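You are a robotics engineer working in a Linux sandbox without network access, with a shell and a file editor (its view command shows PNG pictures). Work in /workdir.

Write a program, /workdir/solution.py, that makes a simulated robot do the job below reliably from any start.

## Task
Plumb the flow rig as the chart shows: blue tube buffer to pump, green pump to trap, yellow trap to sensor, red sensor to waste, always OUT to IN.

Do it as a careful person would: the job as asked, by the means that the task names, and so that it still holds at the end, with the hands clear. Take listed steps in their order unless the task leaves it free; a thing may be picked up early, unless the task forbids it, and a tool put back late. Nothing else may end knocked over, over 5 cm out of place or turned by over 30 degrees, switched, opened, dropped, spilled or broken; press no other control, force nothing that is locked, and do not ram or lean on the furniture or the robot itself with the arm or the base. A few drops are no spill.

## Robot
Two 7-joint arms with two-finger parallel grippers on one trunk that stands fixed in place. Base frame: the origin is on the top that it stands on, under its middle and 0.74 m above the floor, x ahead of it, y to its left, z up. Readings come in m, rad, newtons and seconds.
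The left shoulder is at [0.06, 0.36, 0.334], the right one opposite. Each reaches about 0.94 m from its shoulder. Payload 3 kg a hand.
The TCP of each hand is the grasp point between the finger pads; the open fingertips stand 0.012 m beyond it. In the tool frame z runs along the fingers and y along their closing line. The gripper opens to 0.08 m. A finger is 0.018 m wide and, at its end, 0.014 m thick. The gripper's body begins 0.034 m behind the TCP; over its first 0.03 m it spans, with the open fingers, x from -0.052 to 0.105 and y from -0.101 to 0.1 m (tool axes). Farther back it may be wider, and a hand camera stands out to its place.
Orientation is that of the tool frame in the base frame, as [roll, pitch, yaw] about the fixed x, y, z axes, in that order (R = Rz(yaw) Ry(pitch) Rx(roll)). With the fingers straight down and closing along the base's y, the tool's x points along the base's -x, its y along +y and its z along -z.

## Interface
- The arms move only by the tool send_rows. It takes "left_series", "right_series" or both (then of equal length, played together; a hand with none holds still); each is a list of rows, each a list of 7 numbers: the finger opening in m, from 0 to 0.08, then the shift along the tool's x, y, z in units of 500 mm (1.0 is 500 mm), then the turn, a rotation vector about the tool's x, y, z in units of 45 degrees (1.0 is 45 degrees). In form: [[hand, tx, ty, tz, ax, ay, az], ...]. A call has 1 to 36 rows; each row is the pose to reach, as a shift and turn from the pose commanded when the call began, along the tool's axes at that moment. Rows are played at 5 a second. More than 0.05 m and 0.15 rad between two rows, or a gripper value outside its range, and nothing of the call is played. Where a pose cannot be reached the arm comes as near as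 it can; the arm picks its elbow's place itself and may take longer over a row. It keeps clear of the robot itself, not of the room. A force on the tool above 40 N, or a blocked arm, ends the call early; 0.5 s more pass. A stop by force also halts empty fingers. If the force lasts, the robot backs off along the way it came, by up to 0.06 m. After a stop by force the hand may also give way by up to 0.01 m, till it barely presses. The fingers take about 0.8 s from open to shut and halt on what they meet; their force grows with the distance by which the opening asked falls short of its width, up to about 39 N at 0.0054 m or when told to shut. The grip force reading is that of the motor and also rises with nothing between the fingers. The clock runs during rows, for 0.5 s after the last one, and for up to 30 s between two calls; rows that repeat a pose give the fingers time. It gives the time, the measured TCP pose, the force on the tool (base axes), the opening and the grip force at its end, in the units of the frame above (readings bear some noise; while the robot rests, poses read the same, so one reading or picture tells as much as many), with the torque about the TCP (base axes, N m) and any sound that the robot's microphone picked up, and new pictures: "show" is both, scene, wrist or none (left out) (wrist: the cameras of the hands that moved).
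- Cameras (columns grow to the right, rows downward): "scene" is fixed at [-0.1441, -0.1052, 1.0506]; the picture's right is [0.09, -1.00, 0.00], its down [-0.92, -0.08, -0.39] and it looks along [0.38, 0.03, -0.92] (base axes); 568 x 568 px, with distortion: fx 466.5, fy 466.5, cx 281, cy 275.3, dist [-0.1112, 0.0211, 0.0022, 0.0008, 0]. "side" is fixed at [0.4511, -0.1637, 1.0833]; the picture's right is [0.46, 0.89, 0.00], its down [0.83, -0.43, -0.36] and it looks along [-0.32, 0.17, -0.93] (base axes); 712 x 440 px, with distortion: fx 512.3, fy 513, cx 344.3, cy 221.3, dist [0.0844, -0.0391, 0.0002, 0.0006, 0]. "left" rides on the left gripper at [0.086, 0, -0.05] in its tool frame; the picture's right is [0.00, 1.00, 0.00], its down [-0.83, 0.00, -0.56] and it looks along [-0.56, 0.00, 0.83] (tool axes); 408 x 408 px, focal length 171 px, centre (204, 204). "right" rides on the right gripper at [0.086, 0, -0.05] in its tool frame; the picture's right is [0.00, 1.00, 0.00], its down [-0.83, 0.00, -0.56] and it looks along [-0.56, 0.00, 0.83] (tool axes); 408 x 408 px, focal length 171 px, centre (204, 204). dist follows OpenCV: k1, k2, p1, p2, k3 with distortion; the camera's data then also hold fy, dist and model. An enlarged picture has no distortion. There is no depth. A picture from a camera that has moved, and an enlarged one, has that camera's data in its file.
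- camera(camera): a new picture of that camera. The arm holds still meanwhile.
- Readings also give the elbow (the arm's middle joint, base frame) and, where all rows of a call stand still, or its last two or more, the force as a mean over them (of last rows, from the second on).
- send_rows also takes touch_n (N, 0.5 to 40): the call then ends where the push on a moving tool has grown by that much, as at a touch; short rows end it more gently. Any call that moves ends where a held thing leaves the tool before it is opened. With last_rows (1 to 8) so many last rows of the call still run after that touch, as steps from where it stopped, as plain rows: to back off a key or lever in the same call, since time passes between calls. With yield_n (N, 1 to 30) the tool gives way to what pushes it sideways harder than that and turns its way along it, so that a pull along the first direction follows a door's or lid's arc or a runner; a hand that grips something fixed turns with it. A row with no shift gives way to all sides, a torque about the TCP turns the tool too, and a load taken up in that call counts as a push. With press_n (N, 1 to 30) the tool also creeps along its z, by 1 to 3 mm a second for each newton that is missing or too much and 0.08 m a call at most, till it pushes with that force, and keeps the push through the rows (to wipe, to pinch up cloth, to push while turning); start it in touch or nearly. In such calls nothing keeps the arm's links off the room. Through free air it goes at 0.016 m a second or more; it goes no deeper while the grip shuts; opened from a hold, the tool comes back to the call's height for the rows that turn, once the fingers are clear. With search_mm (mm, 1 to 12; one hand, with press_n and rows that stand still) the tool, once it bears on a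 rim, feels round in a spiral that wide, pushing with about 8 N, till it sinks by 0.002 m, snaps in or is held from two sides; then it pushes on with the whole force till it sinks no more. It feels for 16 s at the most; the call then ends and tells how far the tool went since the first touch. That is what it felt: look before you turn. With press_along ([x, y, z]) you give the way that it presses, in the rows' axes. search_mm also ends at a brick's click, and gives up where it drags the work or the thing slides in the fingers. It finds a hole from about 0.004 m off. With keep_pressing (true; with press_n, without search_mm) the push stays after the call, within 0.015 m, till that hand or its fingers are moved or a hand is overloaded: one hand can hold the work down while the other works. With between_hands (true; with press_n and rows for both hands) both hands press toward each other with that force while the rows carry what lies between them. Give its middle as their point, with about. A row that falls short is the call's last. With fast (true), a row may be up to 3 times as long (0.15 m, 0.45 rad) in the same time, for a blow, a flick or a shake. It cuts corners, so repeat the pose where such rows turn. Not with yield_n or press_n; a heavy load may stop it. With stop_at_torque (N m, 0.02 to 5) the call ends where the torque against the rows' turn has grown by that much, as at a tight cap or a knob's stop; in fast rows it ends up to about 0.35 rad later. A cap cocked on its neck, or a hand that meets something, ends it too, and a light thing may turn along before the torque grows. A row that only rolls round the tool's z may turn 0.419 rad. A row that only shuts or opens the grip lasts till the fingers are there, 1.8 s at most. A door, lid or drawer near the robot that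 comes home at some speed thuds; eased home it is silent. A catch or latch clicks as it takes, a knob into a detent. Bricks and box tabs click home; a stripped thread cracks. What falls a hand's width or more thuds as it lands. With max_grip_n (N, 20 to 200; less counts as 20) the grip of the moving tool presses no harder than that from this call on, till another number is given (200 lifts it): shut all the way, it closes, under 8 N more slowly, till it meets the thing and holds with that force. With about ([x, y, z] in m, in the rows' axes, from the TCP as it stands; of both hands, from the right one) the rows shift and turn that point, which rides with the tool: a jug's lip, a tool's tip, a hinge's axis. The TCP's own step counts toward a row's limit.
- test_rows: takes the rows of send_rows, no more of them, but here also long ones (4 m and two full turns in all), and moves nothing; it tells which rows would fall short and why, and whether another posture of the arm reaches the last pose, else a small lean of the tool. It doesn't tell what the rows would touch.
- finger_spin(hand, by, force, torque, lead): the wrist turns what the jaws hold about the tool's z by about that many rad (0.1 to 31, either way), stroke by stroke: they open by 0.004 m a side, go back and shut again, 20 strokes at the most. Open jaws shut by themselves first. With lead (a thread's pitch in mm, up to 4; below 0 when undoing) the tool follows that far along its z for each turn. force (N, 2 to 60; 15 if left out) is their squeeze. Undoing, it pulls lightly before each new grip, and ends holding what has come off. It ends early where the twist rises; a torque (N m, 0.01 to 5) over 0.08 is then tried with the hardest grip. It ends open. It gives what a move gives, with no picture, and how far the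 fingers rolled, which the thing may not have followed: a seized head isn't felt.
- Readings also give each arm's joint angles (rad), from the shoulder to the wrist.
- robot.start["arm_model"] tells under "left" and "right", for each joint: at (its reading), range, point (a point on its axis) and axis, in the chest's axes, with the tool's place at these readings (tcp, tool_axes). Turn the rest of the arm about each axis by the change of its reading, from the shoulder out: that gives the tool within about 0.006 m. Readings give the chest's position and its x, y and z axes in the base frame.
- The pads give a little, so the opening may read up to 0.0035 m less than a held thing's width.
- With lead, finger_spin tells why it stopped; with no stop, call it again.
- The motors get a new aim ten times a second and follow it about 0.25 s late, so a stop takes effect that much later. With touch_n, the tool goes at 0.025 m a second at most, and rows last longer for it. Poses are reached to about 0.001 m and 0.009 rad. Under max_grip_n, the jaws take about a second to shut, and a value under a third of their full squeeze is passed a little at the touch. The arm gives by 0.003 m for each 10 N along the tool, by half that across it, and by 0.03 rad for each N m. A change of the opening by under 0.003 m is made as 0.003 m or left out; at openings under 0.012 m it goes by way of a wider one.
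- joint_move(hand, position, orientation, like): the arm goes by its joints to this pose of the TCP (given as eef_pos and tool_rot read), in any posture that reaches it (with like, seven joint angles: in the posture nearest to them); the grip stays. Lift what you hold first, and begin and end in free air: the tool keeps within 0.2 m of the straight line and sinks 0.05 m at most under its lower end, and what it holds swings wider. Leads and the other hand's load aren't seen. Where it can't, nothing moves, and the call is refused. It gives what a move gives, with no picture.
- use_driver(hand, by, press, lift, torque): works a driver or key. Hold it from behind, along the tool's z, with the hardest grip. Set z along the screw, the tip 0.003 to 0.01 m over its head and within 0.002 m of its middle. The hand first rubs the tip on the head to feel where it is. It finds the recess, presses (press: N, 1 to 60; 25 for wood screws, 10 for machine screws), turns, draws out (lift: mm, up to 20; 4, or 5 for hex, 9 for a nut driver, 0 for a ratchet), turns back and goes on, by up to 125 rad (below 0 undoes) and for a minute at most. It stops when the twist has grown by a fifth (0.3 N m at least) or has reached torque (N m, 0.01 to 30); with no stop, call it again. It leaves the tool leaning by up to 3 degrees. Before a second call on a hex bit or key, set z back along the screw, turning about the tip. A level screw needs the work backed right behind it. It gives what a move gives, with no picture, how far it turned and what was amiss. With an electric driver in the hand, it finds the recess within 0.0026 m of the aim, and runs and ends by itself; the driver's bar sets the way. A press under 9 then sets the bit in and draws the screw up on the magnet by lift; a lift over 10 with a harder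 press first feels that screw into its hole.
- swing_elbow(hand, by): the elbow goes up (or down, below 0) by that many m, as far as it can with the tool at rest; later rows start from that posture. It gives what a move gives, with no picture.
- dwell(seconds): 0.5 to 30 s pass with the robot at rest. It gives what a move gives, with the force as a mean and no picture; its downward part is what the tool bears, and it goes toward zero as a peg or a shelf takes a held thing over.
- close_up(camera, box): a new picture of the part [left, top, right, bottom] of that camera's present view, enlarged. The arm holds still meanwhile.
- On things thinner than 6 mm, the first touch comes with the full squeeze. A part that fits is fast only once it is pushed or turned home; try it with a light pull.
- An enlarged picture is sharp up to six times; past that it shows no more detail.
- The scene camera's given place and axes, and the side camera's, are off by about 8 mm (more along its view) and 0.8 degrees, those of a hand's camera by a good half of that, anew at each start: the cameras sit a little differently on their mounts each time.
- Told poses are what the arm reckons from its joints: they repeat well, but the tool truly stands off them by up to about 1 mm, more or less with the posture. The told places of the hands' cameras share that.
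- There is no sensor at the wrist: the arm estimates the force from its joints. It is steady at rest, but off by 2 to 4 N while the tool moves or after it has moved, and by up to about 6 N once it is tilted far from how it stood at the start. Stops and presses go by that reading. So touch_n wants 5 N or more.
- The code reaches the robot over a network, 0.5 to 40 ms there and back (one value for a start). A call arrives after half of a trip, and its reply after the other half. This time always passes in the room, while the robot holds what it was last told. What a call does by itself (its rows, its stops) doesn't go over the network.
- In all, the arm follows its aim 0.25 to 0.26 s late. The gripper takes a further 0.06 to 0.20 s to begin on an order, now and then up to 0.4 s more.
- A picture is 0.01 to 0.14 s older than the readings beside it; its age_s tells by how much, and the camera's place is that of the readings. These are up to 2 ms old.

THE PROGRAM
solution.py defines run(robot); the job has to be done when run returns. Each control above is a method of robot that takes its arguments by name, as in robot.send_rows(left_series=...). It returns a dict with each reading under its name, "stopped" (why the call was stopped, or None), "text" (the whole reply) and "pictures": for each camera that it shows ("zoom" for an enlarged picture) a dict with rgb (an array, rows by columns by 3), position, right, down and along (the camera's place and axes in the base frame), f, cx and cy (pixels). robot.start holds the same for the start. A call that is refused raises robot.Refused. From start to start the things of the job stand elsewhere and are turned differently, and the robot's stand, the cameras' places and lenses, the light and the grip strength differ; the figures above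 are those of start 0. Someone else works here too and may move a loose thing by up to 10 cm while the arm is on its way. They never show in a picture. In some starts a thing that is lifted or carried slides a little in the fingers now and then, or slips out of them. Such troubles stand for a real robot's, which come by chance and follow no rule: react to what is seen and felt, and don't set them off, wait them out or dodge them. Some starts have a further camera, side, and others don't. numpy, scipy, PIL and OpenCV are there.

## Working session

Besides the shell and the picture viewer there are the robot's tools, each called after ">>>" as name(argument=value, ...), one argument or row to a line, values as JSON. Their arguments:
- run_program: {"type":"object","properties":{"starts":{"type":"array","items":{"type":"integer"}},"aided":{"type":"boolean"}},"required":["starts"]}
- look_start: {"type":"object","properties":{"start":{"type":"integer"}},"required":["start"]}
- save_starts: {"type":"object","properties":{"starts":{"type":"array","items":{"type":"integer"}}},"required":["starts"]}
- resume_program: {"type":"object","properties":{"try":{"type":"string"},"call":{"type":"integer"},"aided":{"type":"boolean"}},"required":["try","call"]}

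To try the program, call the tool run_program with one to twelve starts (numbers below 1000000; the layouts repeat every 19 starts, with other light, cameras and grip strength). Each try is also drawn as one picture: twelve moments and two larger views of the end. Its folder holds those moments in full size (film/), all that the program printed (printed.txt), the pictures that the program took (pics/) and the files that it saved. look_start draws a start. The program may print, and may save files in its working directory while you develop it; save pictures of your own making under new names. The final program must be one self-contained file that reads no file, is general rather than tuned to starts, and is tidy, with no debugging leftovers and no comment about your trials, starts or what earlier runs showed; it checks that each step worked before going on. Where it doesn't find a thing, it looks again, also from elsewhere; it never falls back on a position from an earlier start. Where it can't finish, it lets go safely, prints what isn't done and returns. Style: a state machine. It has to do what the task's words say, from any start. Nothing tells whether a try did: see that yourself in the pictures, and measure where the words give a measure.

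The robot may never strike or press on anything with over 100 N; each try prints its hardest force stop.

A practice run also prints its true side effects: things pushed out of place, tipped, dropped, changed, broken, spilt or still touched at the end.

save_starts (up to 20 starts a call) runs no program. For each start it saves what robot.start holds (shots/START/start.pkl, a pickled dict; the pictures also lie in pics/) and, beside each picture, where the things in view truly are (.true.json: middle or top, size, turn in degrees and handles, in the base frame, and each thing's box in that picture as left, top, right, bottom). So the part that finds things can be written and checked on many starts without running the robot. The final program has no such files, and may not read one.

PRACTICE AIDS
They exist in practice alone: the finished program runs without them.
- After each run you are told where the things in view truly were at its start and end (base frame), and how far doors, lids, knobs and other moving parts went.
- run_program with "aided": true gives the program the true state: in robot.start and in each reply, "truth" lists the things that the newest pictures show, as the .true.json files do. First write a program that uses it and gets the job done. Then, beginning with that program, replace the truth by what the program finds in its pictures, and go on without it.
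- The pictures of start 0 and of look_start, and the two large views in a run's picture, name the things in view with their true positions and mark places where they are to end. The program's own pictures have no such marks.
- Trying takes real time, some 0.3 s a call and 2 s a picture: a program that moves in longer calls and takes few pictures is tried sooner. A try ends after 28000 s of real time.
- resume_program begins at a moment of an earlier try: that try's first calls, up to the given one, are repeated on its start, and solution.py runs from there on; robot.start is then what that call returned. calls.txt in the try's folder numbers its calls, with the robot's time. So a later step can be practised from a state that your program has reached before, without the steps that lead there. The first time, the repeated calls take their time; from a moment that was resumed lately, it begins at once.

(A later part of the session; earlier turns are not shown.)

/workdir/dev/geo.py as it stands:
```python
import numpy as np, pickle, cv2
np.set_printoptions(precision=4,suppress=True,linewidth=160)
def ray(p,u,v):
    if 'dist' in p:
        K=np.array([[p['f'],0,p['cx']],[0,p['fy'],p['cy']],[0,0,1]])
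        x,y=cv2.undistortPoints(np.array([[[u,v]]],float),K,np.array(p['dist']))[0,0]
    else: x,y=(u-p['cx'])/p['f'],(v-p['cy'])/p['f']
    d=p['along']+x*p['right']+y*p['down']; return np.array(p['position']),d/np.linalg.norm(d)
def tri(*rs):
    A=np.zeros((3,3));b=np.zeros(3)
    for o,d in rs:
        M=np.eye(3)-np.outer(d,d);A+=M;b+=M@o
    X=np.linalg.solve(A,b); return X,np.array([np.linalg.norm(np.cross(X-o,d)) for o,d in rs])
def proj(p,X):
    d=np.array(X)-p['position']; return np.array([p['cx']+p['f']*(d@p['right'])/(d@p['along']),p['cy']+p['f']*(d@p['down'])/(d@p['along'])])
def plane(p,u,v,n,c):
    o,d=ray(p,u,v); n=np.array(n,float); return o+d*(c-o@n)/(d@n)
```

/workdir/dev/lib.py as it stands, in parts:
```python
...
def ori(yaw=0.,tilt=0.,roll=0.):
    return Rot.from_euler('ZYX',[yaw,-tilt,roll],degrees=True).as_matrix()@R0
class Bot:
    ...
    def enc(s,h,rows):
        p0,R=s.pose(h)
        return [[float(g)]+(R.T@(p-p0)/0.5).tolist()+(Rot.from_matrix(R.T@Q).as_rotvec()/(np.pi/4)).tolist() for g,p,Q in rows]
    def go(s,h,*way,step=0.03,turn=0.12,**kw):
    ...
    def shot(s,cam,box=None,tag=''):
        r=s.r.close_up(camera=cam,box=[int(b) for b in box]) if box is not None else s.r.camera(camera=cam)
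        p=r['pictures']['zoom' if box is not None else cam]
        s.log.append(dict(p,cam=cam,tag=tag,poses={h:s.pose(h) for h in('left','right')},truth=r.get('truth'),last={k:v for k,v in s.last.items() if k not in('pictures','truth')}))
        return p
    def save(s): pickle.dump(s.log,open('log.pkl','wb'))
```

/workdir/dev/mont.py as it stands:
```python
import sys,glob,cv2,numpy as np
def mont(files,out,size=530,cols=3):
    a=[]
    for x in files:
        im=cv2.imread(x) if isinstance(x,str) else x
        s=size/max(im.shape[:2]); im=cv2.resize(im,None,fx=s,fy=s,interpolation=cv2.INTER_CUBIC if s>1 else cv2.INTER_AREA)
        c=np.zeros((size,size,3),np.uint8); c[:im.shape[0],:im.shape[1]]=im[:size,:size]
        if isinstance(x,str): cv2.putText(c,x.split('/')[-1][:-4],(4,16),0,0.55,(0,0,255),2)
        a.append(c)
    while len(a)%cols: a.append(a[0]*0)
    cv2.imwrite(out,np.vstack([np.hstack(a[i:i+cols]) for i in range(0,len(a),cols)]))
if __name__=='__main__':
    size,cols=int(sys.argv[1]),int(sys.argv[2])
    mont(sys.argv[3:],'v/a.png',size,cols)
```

>>> run_program(
  starts=[0],
)

```text
start 0: the program ran to its end; ended at 10 s after 11 calls; force stops 0; side effects: none; picture: runs/005_start0/film.png
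truly, at the start (base frame, m): yellow tube middle [0.148, 0.188, 0.003]; yellow connector middle [0.249, 0.223, 0.007], turned -84.0 degrees; yellow connector middle [0.254, 0.173, 0.007], turned -84.0 degrees; red tube middle [0.149, 0.017, 0.003]; red connector middle [0.247, 0.064, 0.007], turned -75.0 degrees; red connector middle [0.253, 0.018, 0.007], turned -75.0 degrees; blue tube middle [0.14, -0.062, 0.003]; blue connector middle [0.248, -0.047, 0.007], turned -92.0 degrees; blue connector middle [0.239, -0.093, 0.007], turned -94.0 degrees; green tube middle [0.035, -0.101, 0.004]; green connector middle [0.134, -0.059, 0.007], turned -80.0 degrees; green connector middle [0.141, -0.112, 0.007], turned -82.0 degrees; plumbing chart middle [0.519, 0.045, 0.133], turned -86.0 degrees
truly, at the end (base frame, m): yellow tube middle [0.148, 0.188, 0.003]; yellow connector middle [0.249, 0.223, 0.007], turned -84.0 degrees; yellow connector middle [0.254, 0.173, 0.007], turned -84.0 degrees; red tube middle [0.149, 0.017, 0.003]; red connector middle [0.247, 0.064, 0.007], turned -75.0 degrees; red connector middle [0.253, 0.018, 0.007], turned -75.0 degrees; blue tube middle [0.14, -0.062, 0.003]; blue connector middle [0.248, -0.047, 0.007], turned -92.0 degrees; blue connector middle [0.239, -0.093, 0.007], turned -94.0 degrees; green tube middle [0.035, -0.101, 0.004]; green connector middle [0.134, -0.059, 0.007], turned -80.0 degrees; green connector middle [0.141, -0.112, 0.007], turned -82.0 degrees; plumbing chart middle [0.519, 0.045, 0.133], turned -86.0 degrees
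go left t 2.2 p [0.3799 0.1497 0.2993] err [-0.1 -0.3 -0.7] [0.09 0.   0.21] F [-1.2, 1.4, 0.4] w 0.0126 0.1 stop None
    ["left joints allow a turn about the tool's z of: [5.061, -2.269]"]
(array([ 0.38     , -0.1302728,  0.4429612]), array([[ 0.    , -1.    ,  0.    ],
       [-0.5627,  0.    ,  0.8267],
       [-0.8267,  0.    , -0.5627]]))
go right t 6.1 p [ 0.38   -0.1298  0.443 ] err [0.  0.5 0. ] [0.05 0.21 0.13] F [1.8, 1.9, -0.7] w 0.08 0.2 stop None
    ["right joints allow a turn about the tool's z of: [3.84, -3.316]"]
go left t 9.6 p [0.3801 0.1501 0.2998] err [ 0.1  0.1 -0.2] [-0.11  0.09 -0.22] F [-1.2, 1.1, 1.4] w 0.0126 0.1 stop None
    ["left joints allow a turn about the tool's z of: [3.491, -3.84]"]
```

```bash
cd /workdir && python3 dev/mont.py 500 4 $(ls runs/005_start0/pics/*.png | grep -v /000)
```

```text
(no output)
```

View /workdir/v/a.png

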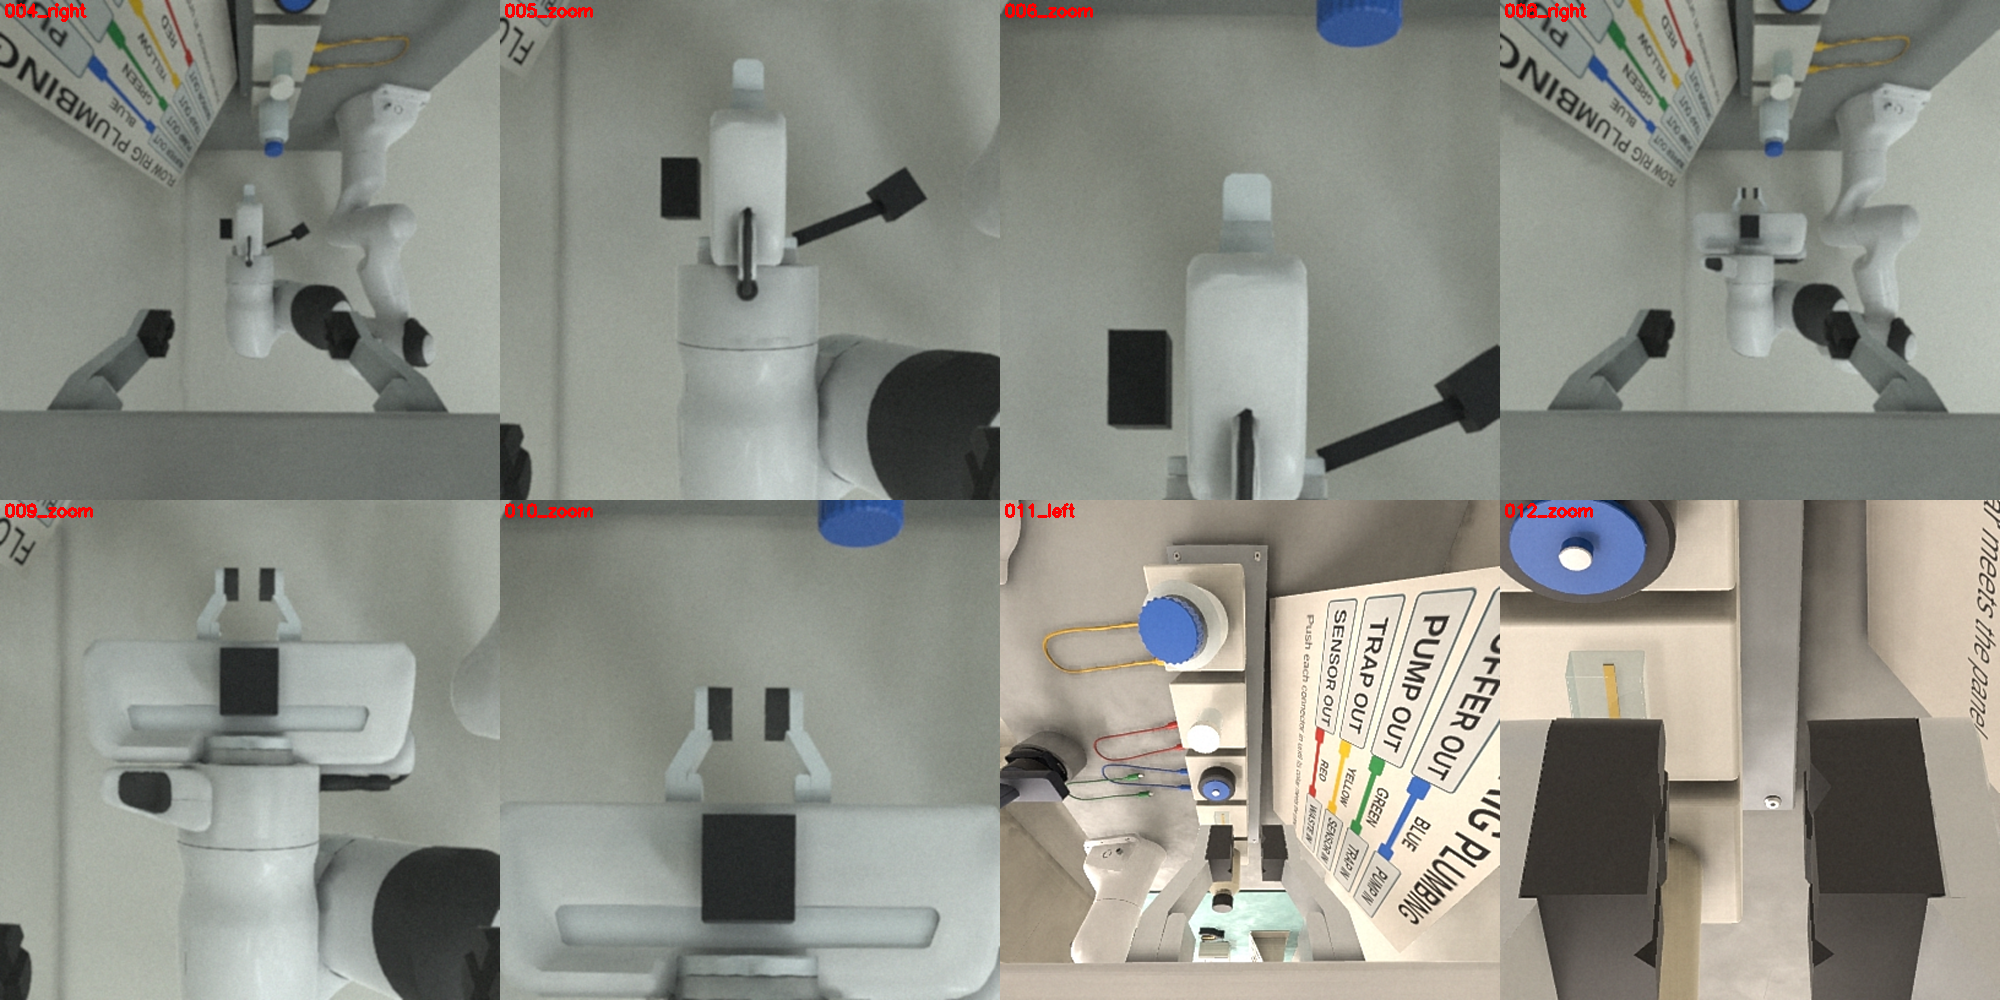

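```bash
cd /workdir && cat > dev/e4.py <<'EOF'
def run(robot):
    b=Bot(robot)
    def t(h,*way):
        r=robot.test_rows(**{h+'_series':b.enc(h,[(0.03,np.array(p),R) for p,R in way])})
        return r['text']
    b.go('right',([0.40,-0.50,0.4],ori()))
    for h,s in (('left',1),('right',-1)):
        b.go(h,([0.30,0.10*s,0.35],ori()),([0.24,0.0,0.28],ori()))
        b.shot(h,tag='survey')
        for p,R in [([0.22,0.08*s,0.12],ori(0,5)),([0.21,0.05*s,0.10],ori(30*s,10)),([0.22,0.0,0.10],ori(-30*s,10)),([0.22,-0.1*s,0.09],ori(0,20)),([0.24,-0.15*s,0.06],ori(0,25)),([0.2,-0.05*s,0.16],ori(0,-5,15))]:
            b.go(h,(p,R))
            b.shot(h); b.shot(h,[104,124,304,324])
        b.go(h,([0.25,0.0,0.2],ori()))
        if s==1:
          for tilt,yaw in ((25,0),(25,-30),(25,30)):
            print('tilt',tilt,'yaw',yaw)
            for x in (0.30,0.27,0.25,0.23,0.21,0.19):
                st=''
                for y in (0.15,0.1,0.05,0,-0.05,-0.1,-0.15,-0.2,-0.25):
                    tx=t('left',([x,y,0.1],ori(yaw,tilt)),([x,y,0.015],ori(yaw,tilt)))
                    st+= ' .' if 'short' not in tx else (' #' if 'no clear posture' in tx else ' o')
                print(x,st)
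        b.go(h,([0.24,0.0,0.3],ori()),([0.3,0.1*s,0.38],ori()),([0.40,0.5*s,0.4],ori()))
    b.shot('scene')
    b.save()
EOF
cat dev/lib.py dev/e4.py > solution.py
```

```text
(no output)
```

>>> run_program(
  starts=[0],
  aided=true,
)

```text
start 0: the program ran to its end; ended at 53 s after 208 calls; force stops 0; side effects: none; picture: runs/006_start0/film.png
truly, at the start (base frame, m): yellow tube middle [0.148, 0.188, 0.003]; yellow connector middle [0.249, 0.223, 0.007], turned -84.0 degrees; yellow connector middle [0.254, 0.173, 0.007], turned -84.0 degrees; red tube middle [0.149, 0.017, 0.003]; red connector middle [0.247, 0.064, 0.007], turned -75.0 degrees; red connector middle [0.253, 0.018, 0.007], turned -75.0 degrees; blue tube middle [0.14, -0.062, 0.003]; blue connector middle [0.248, -0.047, 0.007], turned -92.0 degrees; blue connector middle [0.239, -0.093, 0.007], turned -94.0 degrees; green tube middle [0.035, -0.101, 0.004]; green connector middle [0.134, -0.059, 0.007], turned -80.0 degrees; green connector middle [0.141, -0.112, 0.007], turned -82.0 degrees; plumbing chart middle [0.519, 0.045, 0.133], turned -86.0 degrees
truly, at the end (base frame, m): yellow tube middle [0.148, 0.188, 0.003]; yellow connector middle [0.249, 0.223, 0.007], turned -84.0 degrees; yellow connector middle [0.254, 0.173, 0.007], turned -84.0 degrees; red tube middle [0.149, 0.017, 0.003]; red connector middle [0.247, 0.064, 0.007], turned -75.0 degrees; red connector middle [0.253, 0.018, 0.007], turned -75.0 degrees; blue tube middle [0.14, -0.062, 0.003]; blue connector middle [0.248, -0.047, 0.007], turned -92.0 degrees; blue connector middle [0.239, -0.093, 0.007], turned -94.0 degrees; green tube middle [0.035, -0.101, 0.004];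 green connector middle [0.134, -0.059, 0.007], turned -80.0 degrees; green connector middle [0.141, -0.112, 0.007], turned -82.0 degrees

    ["left joints allow a turn about the tool's z of: [4.887, -1.047]"]
tilt 25 yaw 0
0.3  . . . . . . . . .
0.27  . . . . . . . . o
0.25  . . . . . . . . o
0.23  o . . . . . . o o
0.21  o . . . . . . o #
0.19  o o . . . . . # #
tilt 25 yaw -30
0.3  . . . . . . . . .
0.27  . . . . . . . . .
0.25  . . . . . . . . .
0.23  o . . . . . . . #
0.21  o . . . . . . . #
0.19  o . . . . . . # #
tilt 25 yaw 30
0.3  . . . . . . . . .
0.27  . . . . . . . . o
0.25  . . . . . . . o #
0.23  . . . . . . o o #
0.21  . . . . . . o # #
0.19  . . . o o o o # #
go left t 29.8 p [0.4002 0.4983 0.4029] err [ 0.2 -1.7  2.9] [ 0.09 -0.29 -0.21] F [-1.1, 0.9, 1.4] w 0.08 0.1 stop None
    ["left joints allow a turn about the tool's z of: [4.363, -3.491]"]
go right t 34.1 p [ 0.2406 -0.      0.2797] err [ 0.6 -0.  -0.3] [-0.32  0.11 -0.09] F [2.4, 0.7, -0.5] w 0.08 0.0 stop None
    ["right joints allow a turn about the tool's z of: [1.745, -4.887]"]
go right t 35.9 p [ 0.2205 -0.0793  0.1187] err [ 0.5  0.7 -1.3] [ 0.43 -0.21 -0.05] F [1.0, 3.3, -0.4] w 0.08 0.0 stop None
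    ["right joints allow a turn about the tool's z of: [1.745, -5.061]"]
go right t 37.6 p [ 0.2101 -0.0504  0.1003] err [ 0.1 -0.4  0.3] [-0.37 -0.01  0.06] F [0.3, 0.5, 0.7] w 0.08 0.0 stop None
    ["right joints allow a turn about the tool's z of: [1.047, -5.585]"]
go right t 40.0 p [0.2198 0.0004 0.0999] err [-0.2  0.4 -0.1] [ 0.04 -0.14  0.22] F [0.2, 0.0, 1.5] w 0.08 0.1 stop None
    ["right joints allow a turn about the tool's z of: [2.269, -4.712]"]
go right t 41.6 p [0.2209 0.1    0.0908] err [0.9 0.  0.8] [ 0.09  0.18 -0.46] F [1.0, -1.2, -0.1] w 0.08 0.1 stop None
    ["right joints allow a turn about the tool's z of: [0.175, -5.585]"]
go right t 43.0 p [0.2399 0.15   0.0594] err [-0.1  0.  -0.6] [-0.19  0.08  0.18] F [-0.5, 0.4, -0.2] w 0.08 0.1 stop None
    ["right joints allow a turn about the tool's z of: [0.0, -5.585]"]
go right t 44.7 p [0.1997 0.0496 0.1599] err [-0.3 -0.4 -0.1] [ 0.39 -0.3   0.17] F [1.6, 2.3, -1.2] w 0.08 0.1 stop None
    ["right joints allow a turn about the tool's z of: [1.222, -5.585]"]
go right t 46.7 p [0.25   0.0005 0.1992] err [ 0.   0.5 -0.8] [-0.2   0.4  -0.32] F [-0.5, 2.3, 0.7] w 0.08 0.1 stop None
    ["right joints allow a turn about the tool's z of: [0.873, -5.585]"]
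go right t 52.6 p [ 0.4012 -0.4999  0.4008] err [1.2 0.1 0.8] [ 0.15 -0.11  0.21] F [-0.9, 0.7, -0.9] w 0.08 0.0 stop None
    ["right joints allow a turn about the tool's z of: [2.094, -4.189]"]
```

```bash
cd /workdir && grep -v "joints allow" runs/006_start0/printed.txt | head -12; python3 dev/mont.py 400 5 $(ls runs/006_start0/pics/*.png | grep -v /000 | sed -n '1,13p;14p;15p;16p;22p;24p;26p;27p')
```

```text
go right t 2.6 p [ 0.3994 -0.4998  0.3999] err [-0.6  0.2 -0.1] [0.09 0.   0.02] F [0.9, 3.4, -0.8] w 0.08 0.0 stop None
go left t 5.7 p [ 2.392e-01 -2.000e-04  2.805e-01] err [-0.8 -0.2  0.5] [0.09 0.   0.09] F [-0.3, 1.7, 1.2] w 0.08 0.0 stop None
go left t 7.7 p [0.2207 0.0794 0.1199] err [ 0.7 -0.6 -0.1] [-0.32  0.13  0.06] F [-0.6, 1.3, 0.1] w 0.08 0.1 stop None
go left t 9.6 p [0.21   0.0502 0.0994] err [ 0.   0.2 -0.6] [ 0.36 -0.22 -0.14] F [-0.5, 1.4, 1.3] w 0.08 0.1 stop None
go left t 12.0 p [0.22   0.0003 0.1007] err [0.  0.3 0.7] [-0.17  0.33 -0.11] F [0.1, 1.7, 1.3] w 0.08 0.1 stop None
go left t 14.0 p [ 0.2203 -0.0998  0.0895] err [ 0.3  0.2 -0.5] [-0.03 -0.17  0.19] F [-0.8, 1.5, 1.1] w 0.08 0.1 stop None
go left t 15.2 p [ 0.2397 -0.1503  0.0604] err [-0.3 -0.3  0.4] [-0.08  0.02 -0.13] F [0.1, 2.0, -0.3] w 0.08 0.0 stop None
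go left t 16.9 p [ 0.1997 -0.0506  0.1598] err [-0.3 -0.6 -0.2] [-0.3  -0.19 -0.18] F [-1.3, 1.8, 1.2] w 0.08 0.1 stop None
go left t 18.1 p [0.2502 0.0011 0.2005] err [0.2 1.1 0.5] [0.09 0.29 0.26] F [-2.0, 1.6, -0.9] w 0.08 0.0 stop None
tilt 25 yaw 0
0.3  . . . . . . . . .
0.27  . . . . . . . . o
```

View /workdir/v/a.png

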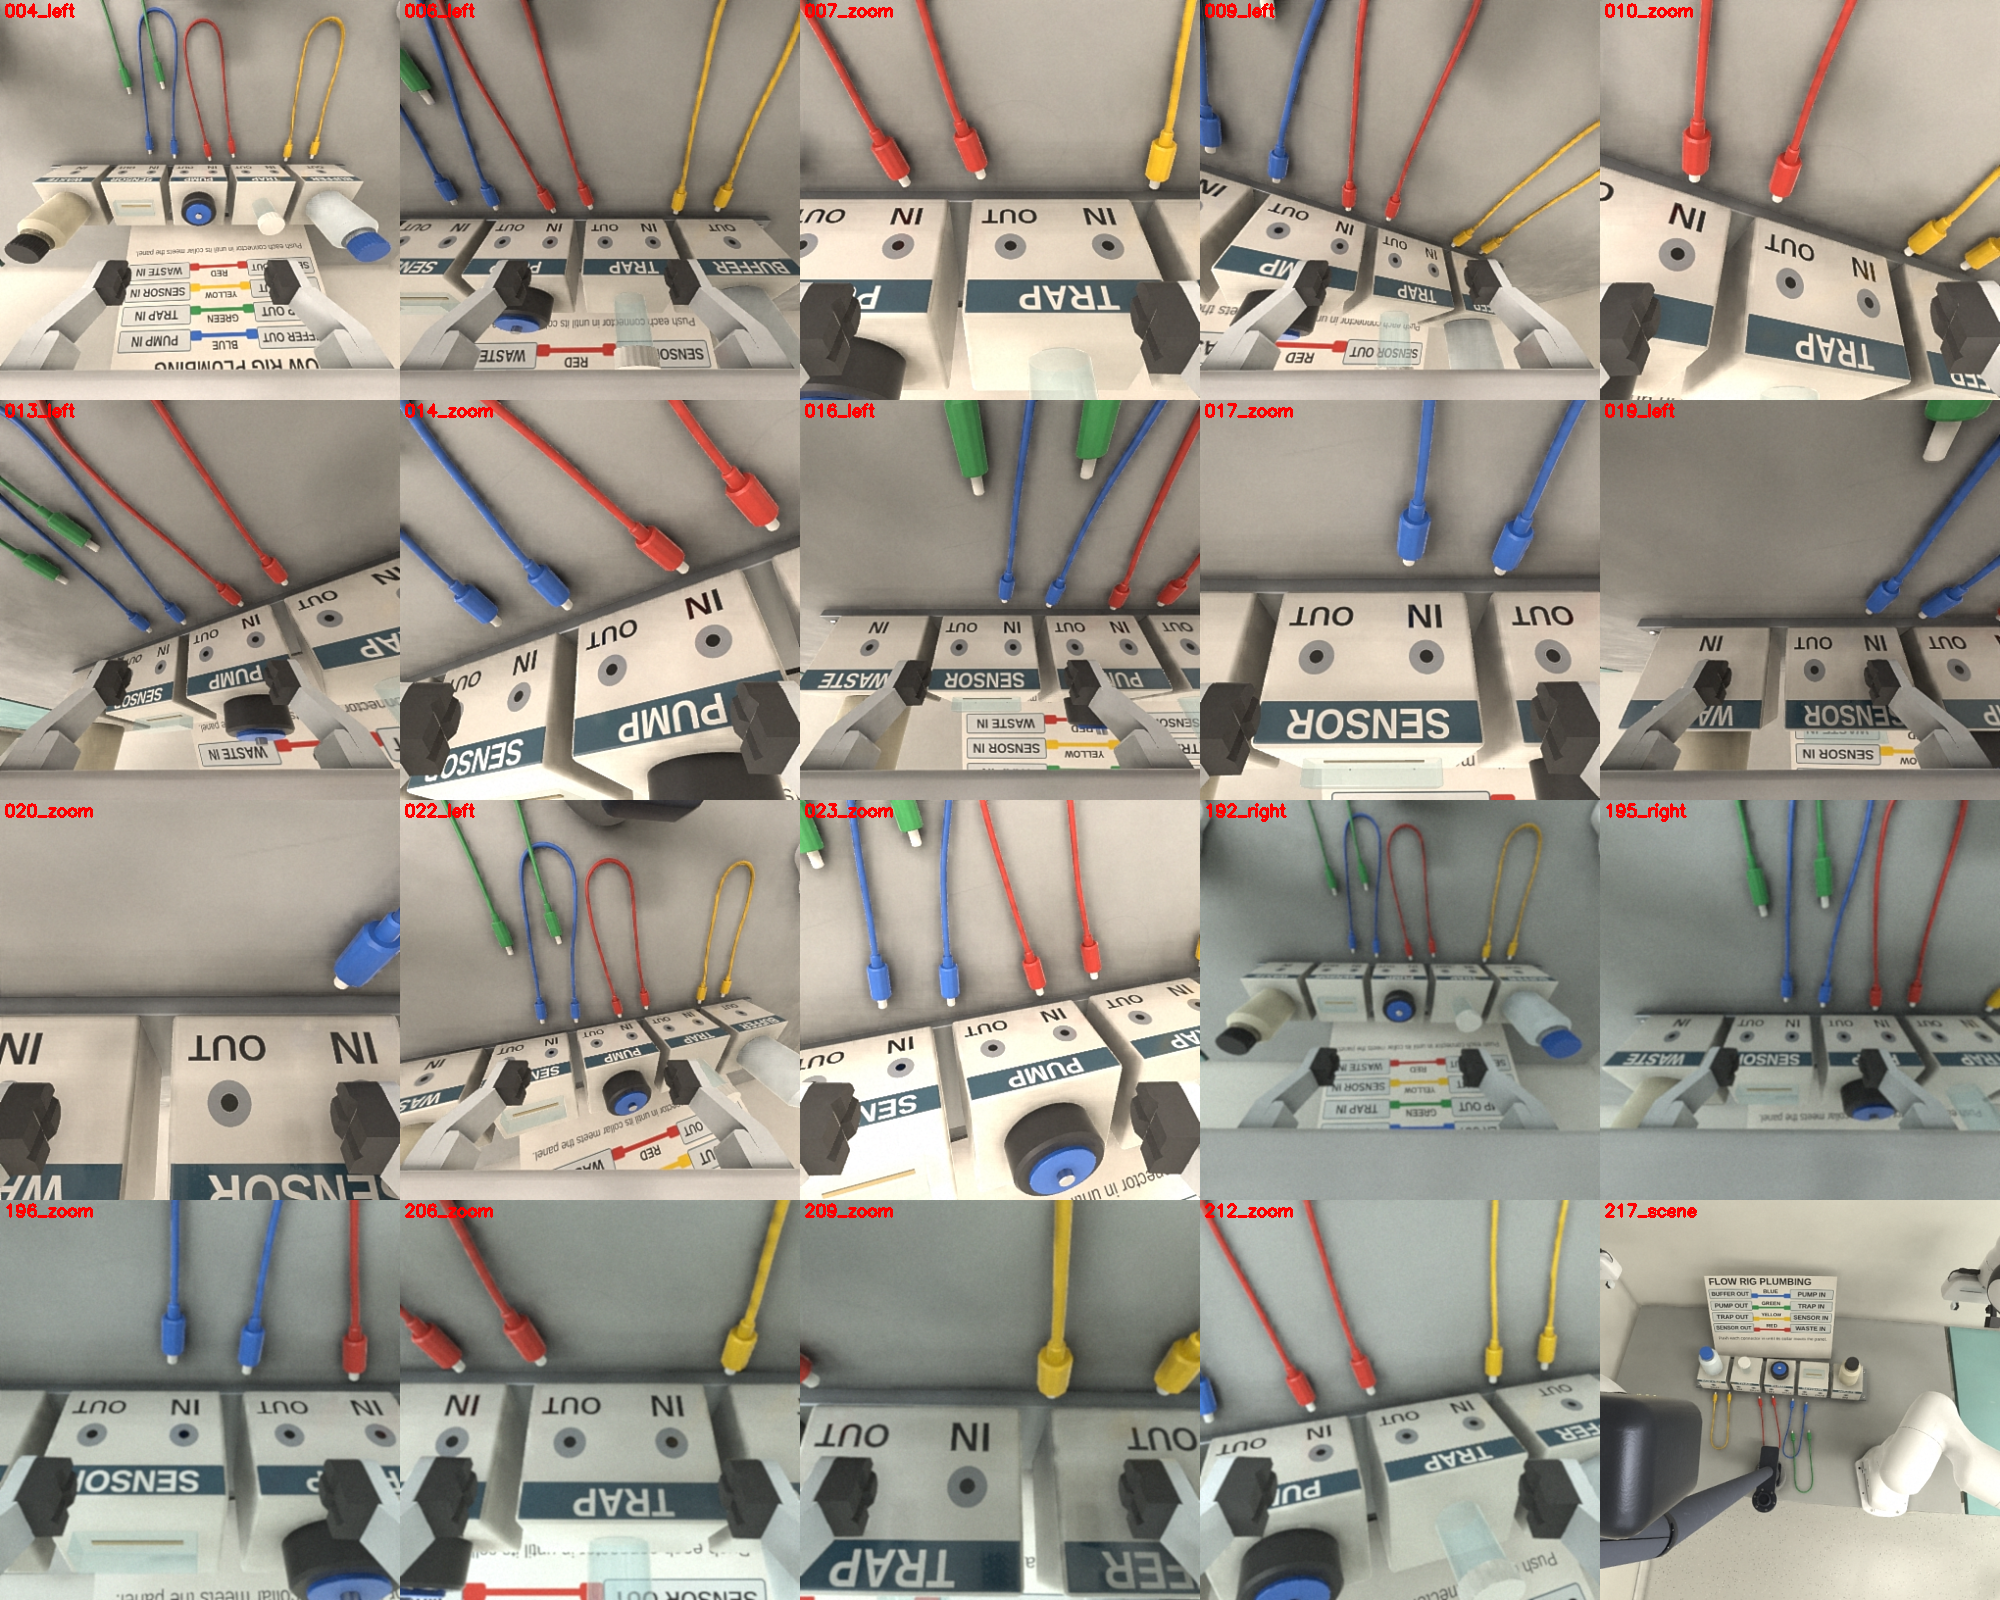

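```bash
cd /workdir && cat > dev/ba.py <<'EOF'
import sys; sys.path.insert(0,'dev')
from geo import *
from scipy.optimize import least_squares
from scipy.spatial.transform import Rotation as Rot
L=pickle.load(open('runs/006_start0/log.pkl','rb'))
def corr(p,c):
    R=p['poses'][p['cam']][1]
    dR=R@Rot.from_rotvec(c[3:]).as_matrix()@R.T
    q=dict(p); q['position']=p['position']+R@c[:3]
    for k in('right','down','along'): q[k]=dR@p[k]
    return q
def projN(p,X):
    d=X-p['position']; z=d@p['along']
    return np.stack([p['cx']+p['f']*(d@p['right'])/z,p['cy']+p['f']*(d@p['down'])/z],-1)
def rect(p,o,eu,ev,nu,nv,res):
    u,v=np.meshgrid((np.arange(nu)-(nu-1)/2)*res,(np.arange(nv)-(nv-1)/2)*res)
    m=projN(p,o+u[...,None]*eu+v[...,None]*ev).astype(np.float32)
    return cv2.remap(p['rgb'],m[...,0],m[...,1],cv2.INTER_CUBIC)
res=0.00025
r=np.hypot(*np.meshgrid(np.arange(-44,45),np.arange(-44,45)))*res
T=cv2.GaussianBlur(np.where(r<0.0035,0.2,np.where(r<0.008,0.6,1.)).astype(np.float32),(0,0),1.5)
ys=np.array([0.21,0.132,0.08,0.027,-0.025,-0.078,-0.13,-0.21])
P=np.c_[np.full(8,0.284),ys,np.full(8,0.047)]
C={'left':np.zeros(6),'right':np.zeros(6)}
for it in range(3):
    obs=[]
    for p in L:
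        if p['cam']=='scene' or p['tag']=='survey': continue
        q=corr(p,C[p['cam']])
        for k in range(8):
            uv=projN(q,P[k])
            if not(20<uv[0]<388 and 20<uv[1]<388): continue
            n=89+2*(44 if it==0 else 16)
            g=cv2.cvtColor(rect(q,P[k],np.array([0,-1,0]),np.array([0,0,-1]),n,n,res),cv2.COLOR_RGB2GRAY).astype(np.float32)
            M=cv2.matchTemplate(g,T,cv2.TM_CCOEFF_NORMED); _,s,_,(i,j)=cv2.minMaxLoc(M)
            if s<0.9 or min(i,j)<1 or max(i,j)>len(M)-2: continue
            di=0.5*(M[j,i-1]-M[j,i+1])/(M[j,i-1]-2*M[j,i]+M[j,i+1]); dj=0.5*(M[j-1,i]-M[j+1,i])/(M[j-1,i]-2*M[j,i]+M[j+1,i])
            c=(len(M)-1)/2
            X=P[k]+np.array([0,-(i+di-c),-(j+dj-c)])*res
            obs.append((p,k,projN(q,X),s))
    def f(x):
        Cx={'left':x[:6],'right':x[6:12]}; Px=x[12:36].reshape(8,3); out=[]
        for p,k,uv,s in obs:
            q=corr(p,Cx[p['cam']]); out.append((projN(q,Px[k])-uv+x[36])/p['f']*np.linalg.norm(Px[k]-q['position'])*1000)
        return np.r_[np.concatenate(out),x[:12]/np.tile([.005]*3+[.008]*3,2)*0.2]
    s=least_squares(f,np.r_[C['left'],C['right'],P.ravel(),0],loss='soft_l1',f_scale=0.3,x_scale=0.001)
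    C={'left':s.x[:6],'right':s.x[6:12]}; P=s.x[12:36].reshape(8,3)
    print(len(obs),np.sqrt(np.mean(s.fun**2)),C,s.x[36]); 
print(P,np.diff(P[:,1]))
i=0
import collections
D=collections.defaultdict(list)
for n,(p,k,uv,sc) in enumerate(obs): D[id(p)].append(s.fun[2*n:2*n+2])
for k,v in D.items(): print(len(v),np.mean(v,0),np.std(v,0))
pickle.dump((C,P),open('dev/ba0.pkl','wb'))
ims=[]
for i in (2,8,10,12,22,24):
    p=L[i]; q=corr(p,C[p['cam']])
    ims.append(rect(q,np.array([P[:,0].mean(),0,0.047]),np.array([0,-1,0]),np.array([0,0,-1]),1801,331,0.0003))
cv2.imwrite('v/a.png',np.vstack(ims[:5])[...,::-1])
EOF
python3 dev/ba.py
```

```text
69 0.1634334293302387 {'left': array([ 0.0008,  0.0009,  0.0027, -0.0052,  0.0052,  0.0032]), 'right': array([ 0.0052, -0.0003, -0.0121, -0.002 ,  0.0084, -0.0113])} -0.45542271414279323
79 0.16439592663487204 {'left': array([ 0.0008,  0.0009,  0.0028, -0.0047,  0.0052,  0.0034]), 'right': array([ 0.005 , -0.0004, -0.0122, -0.0024,  0.0102, -0.0114])} -0.4681646367975168
79 0.1646056741350782 {'left': array([ 0.0009,  0.0009,  0.0028, -0.0047,  0.0052,  0.0034]), 'right': array([ 0.005 , -0.0004, -0.0122, -0.0024,  0.0102, -0.0114])} -0.47044675786199186
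[[ 0.5689  0.8269  0.7361]
 [ 0.2799  0.1381  0.0464]
 [ 0.2798  0.0861  0.0463]
 [ 0.2799  0.0262  0.0463]
 [ 0.2799 -0.0259  0.0462]
 [ 0.2798 -0.0857  0.0462]
 [ 0.2801 -0.1378  0.046 ]
 [ 0.9373 -5.7192  2.6306]] [-0.6888 -0.052  -0.0599 -0.052  -0.0599 -0.052  -5.5815]
5 [-0.0589  0.0439] [0.0734 0.0443]
3 [-0.0556  0.0329] [0.0397 0.0223]
4 [ 0.1562 -0.1944] [0.0196 0.0281]
3 [ 0.2    -0.1847] [0.0412 0.0245]
4 [ 0.0672 -0.003 ] [0.1076 0.1052]
3 [ 0.2481 -0.0938] [0.0587 0.0488]
4 [-0.336   0.0185] [0.0709 0.071 ]
3 [-0.3378  0.0469] [0.0651 0.0613]
2 [0.1099 0.1604] [0.1502 0.1123]
1 [0.0132 0.0288] [0. 0.]
5 [-0.066  0.122] [0.0437 0.0822]
4 [0.0827 0.0035] [0.0855 0.0917]
5 [0.2124 0.1173] [0.1645 0.0417]
3 [ 0.3091 -0.0504] [0.1171 0.0224]
4 [-0.0686 -0.2573] [0.0527 0.1121]
3 [-0.0422 -0.152 ] [0.0266 0.1094]
4 [-0.1787 -0.0054] [0.1135 0.0424]
3 [-0.0589  0.1846] [0.0707 0.0865]
4 [-0.0858 -0.0571] [0.0676 0.1147]
2 [-0.0792  0.0312] [0.0594 0.0454]
2 [-0.0174  0.2265] [0.0823 0.1504]
1 [0.0603 0.086 ] [0. 0.]
4 [ 0.0703 -0.0126] [0.0312 0.113 ]
3 [-0.0052 -0.0097] [0.058  0.0638]
```

View /workdir/v/a.png

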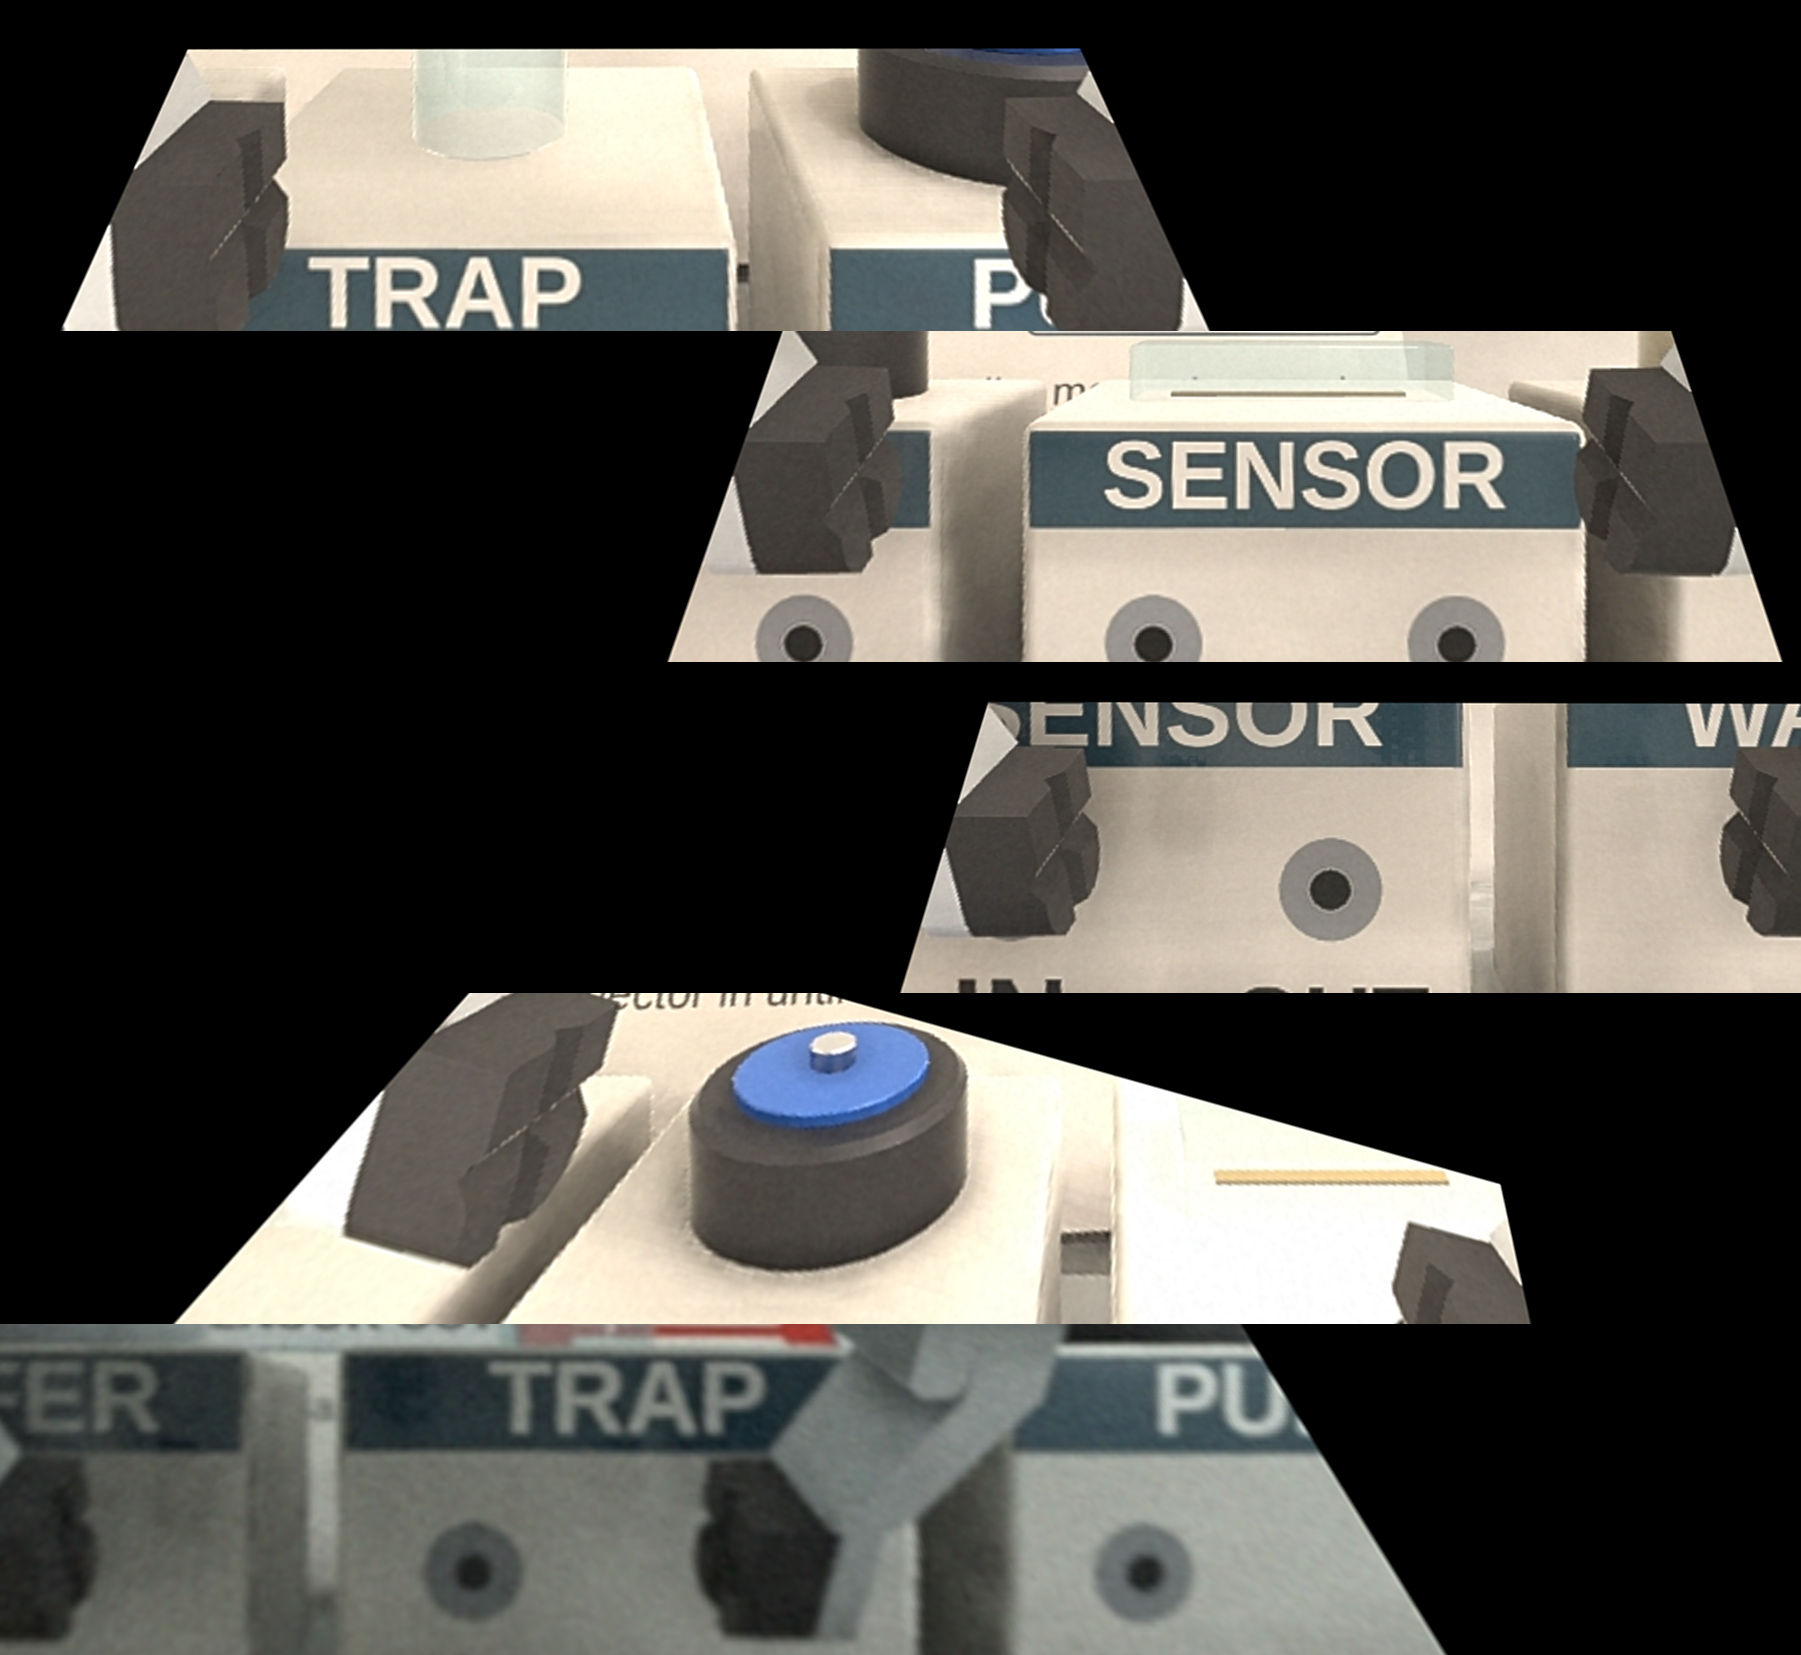

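```bash
cd /workdir && cat >> dev/geo.py <<'EOF'
from scipy.spatial.transform import Rotation as Rot
def corr(p,c):
    R=p['poses'][p['cam']][1]
    dR=R@Rot.from_rotvec(c[3:]).as_matrix()@R.T
    q=dict(p); q['position']=p['position']+R@c[:3]
    for k in('right','down','along'): q[k]=dR@p[k]
    q['cx']=p['cx']-0.5; q['cy']=p['cy']-0.5
    return q
def projN(p,X):
    d=X-p['position']; z=d@p['along']
    return np.stack([p['cx']+p['f']*(d@p['right'])/z,p['cy']+p['f']*(d@p['down'])/z],-1)
def rect(p,o,eu,ev,nu,nv,res):
    u,v=np.meshgrid((np.arange(nu)-(nu-1)/2)*res,(np.arange(nv)-(nv-1)/2)*res)
    m=projN(p,np.array(o)+u[...,None]*np.array(eu)+v[...,None]*np.array(ev)).astype(np.float32)
    return cv2.remap(p['rgb'],m[...,0],m[...,1],cv2.INTER_CUBIC)
def grid(im,res,step=0.01,col=(0,255,255)):
    im=im.copy(); h,w=im.shape[:2]; o=im.copy()
    for k in range(-100,100):
        x=int(round((w-1)/2+k*step/res)); y=int(round((h-1)/2+k*step/res))
        cv2.line(o,(x,0),(x,h),col if k else (255,0,255),1); cv2.line(o,(0,y),(w,y),col if k else (255,0,255),1)
    return cv2.addWeighted(im,0.65,o,0.35,0)
EOF
python3 -c "
import sys; sys.path.insert(0,'dev')
from geo import *
L=pickle.load(open('runs/006_start0/log.pkl','rb')); C,P=pickle.load(open('dev/ba0.pkl','rb'))
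a=[]
for i,c,y in [(12,[0.248,-0.047,0.0065],-2),(12,[0.253,0.018,0.0065],15),(7,[0.141,-0.112,0.0065],8)]:
    q=corr(L[i],C['left']); y=np.radians(y)
    a.append(grid(rect(q,c,[np.cos(y),np.sin(y),0],[np.sin(y),-np.cos(y),0],601,241,0.0001),0.0001,0.005))
q=corr(L[8],C['left'])
b=grid(rect(q,[0.28,-0.112,0.046],[0,-1,0],[0,0,-1],1803,801,0.000125),0.000125)
cv2.imwrite('v/a.png',np.vstack([np.hstack(a),b])[...,::-1])
L2=pickle.load(open('runs/003_start0/log.pkl','rb'))
p=corr(L2[0],C['left']); q=corr(L[0],C['left']); k=408/500; k2=408/400
for n,u,v in [('bufcap',(352,304),(369,247)),('trapcap',(256,279),(271,222)),('pump',(178,271),(198,215))]:
    print(n,tri(ray(p,u[0]*k,u[1]*k),ray(q,v[0]*k2,v[1]*k2)))
"

```

```text
bufcap (array([0.3248, 0.2227, 0.1808]), array([0.0017, 0.0017]))
trapcap (array([0.3244, 0.1114, 0.1343]), array([0.0002, 0.0002]))
pump (array([ 0.3273, -0.0005,  0.1132]), array([0.0003, 0.0003]))
```

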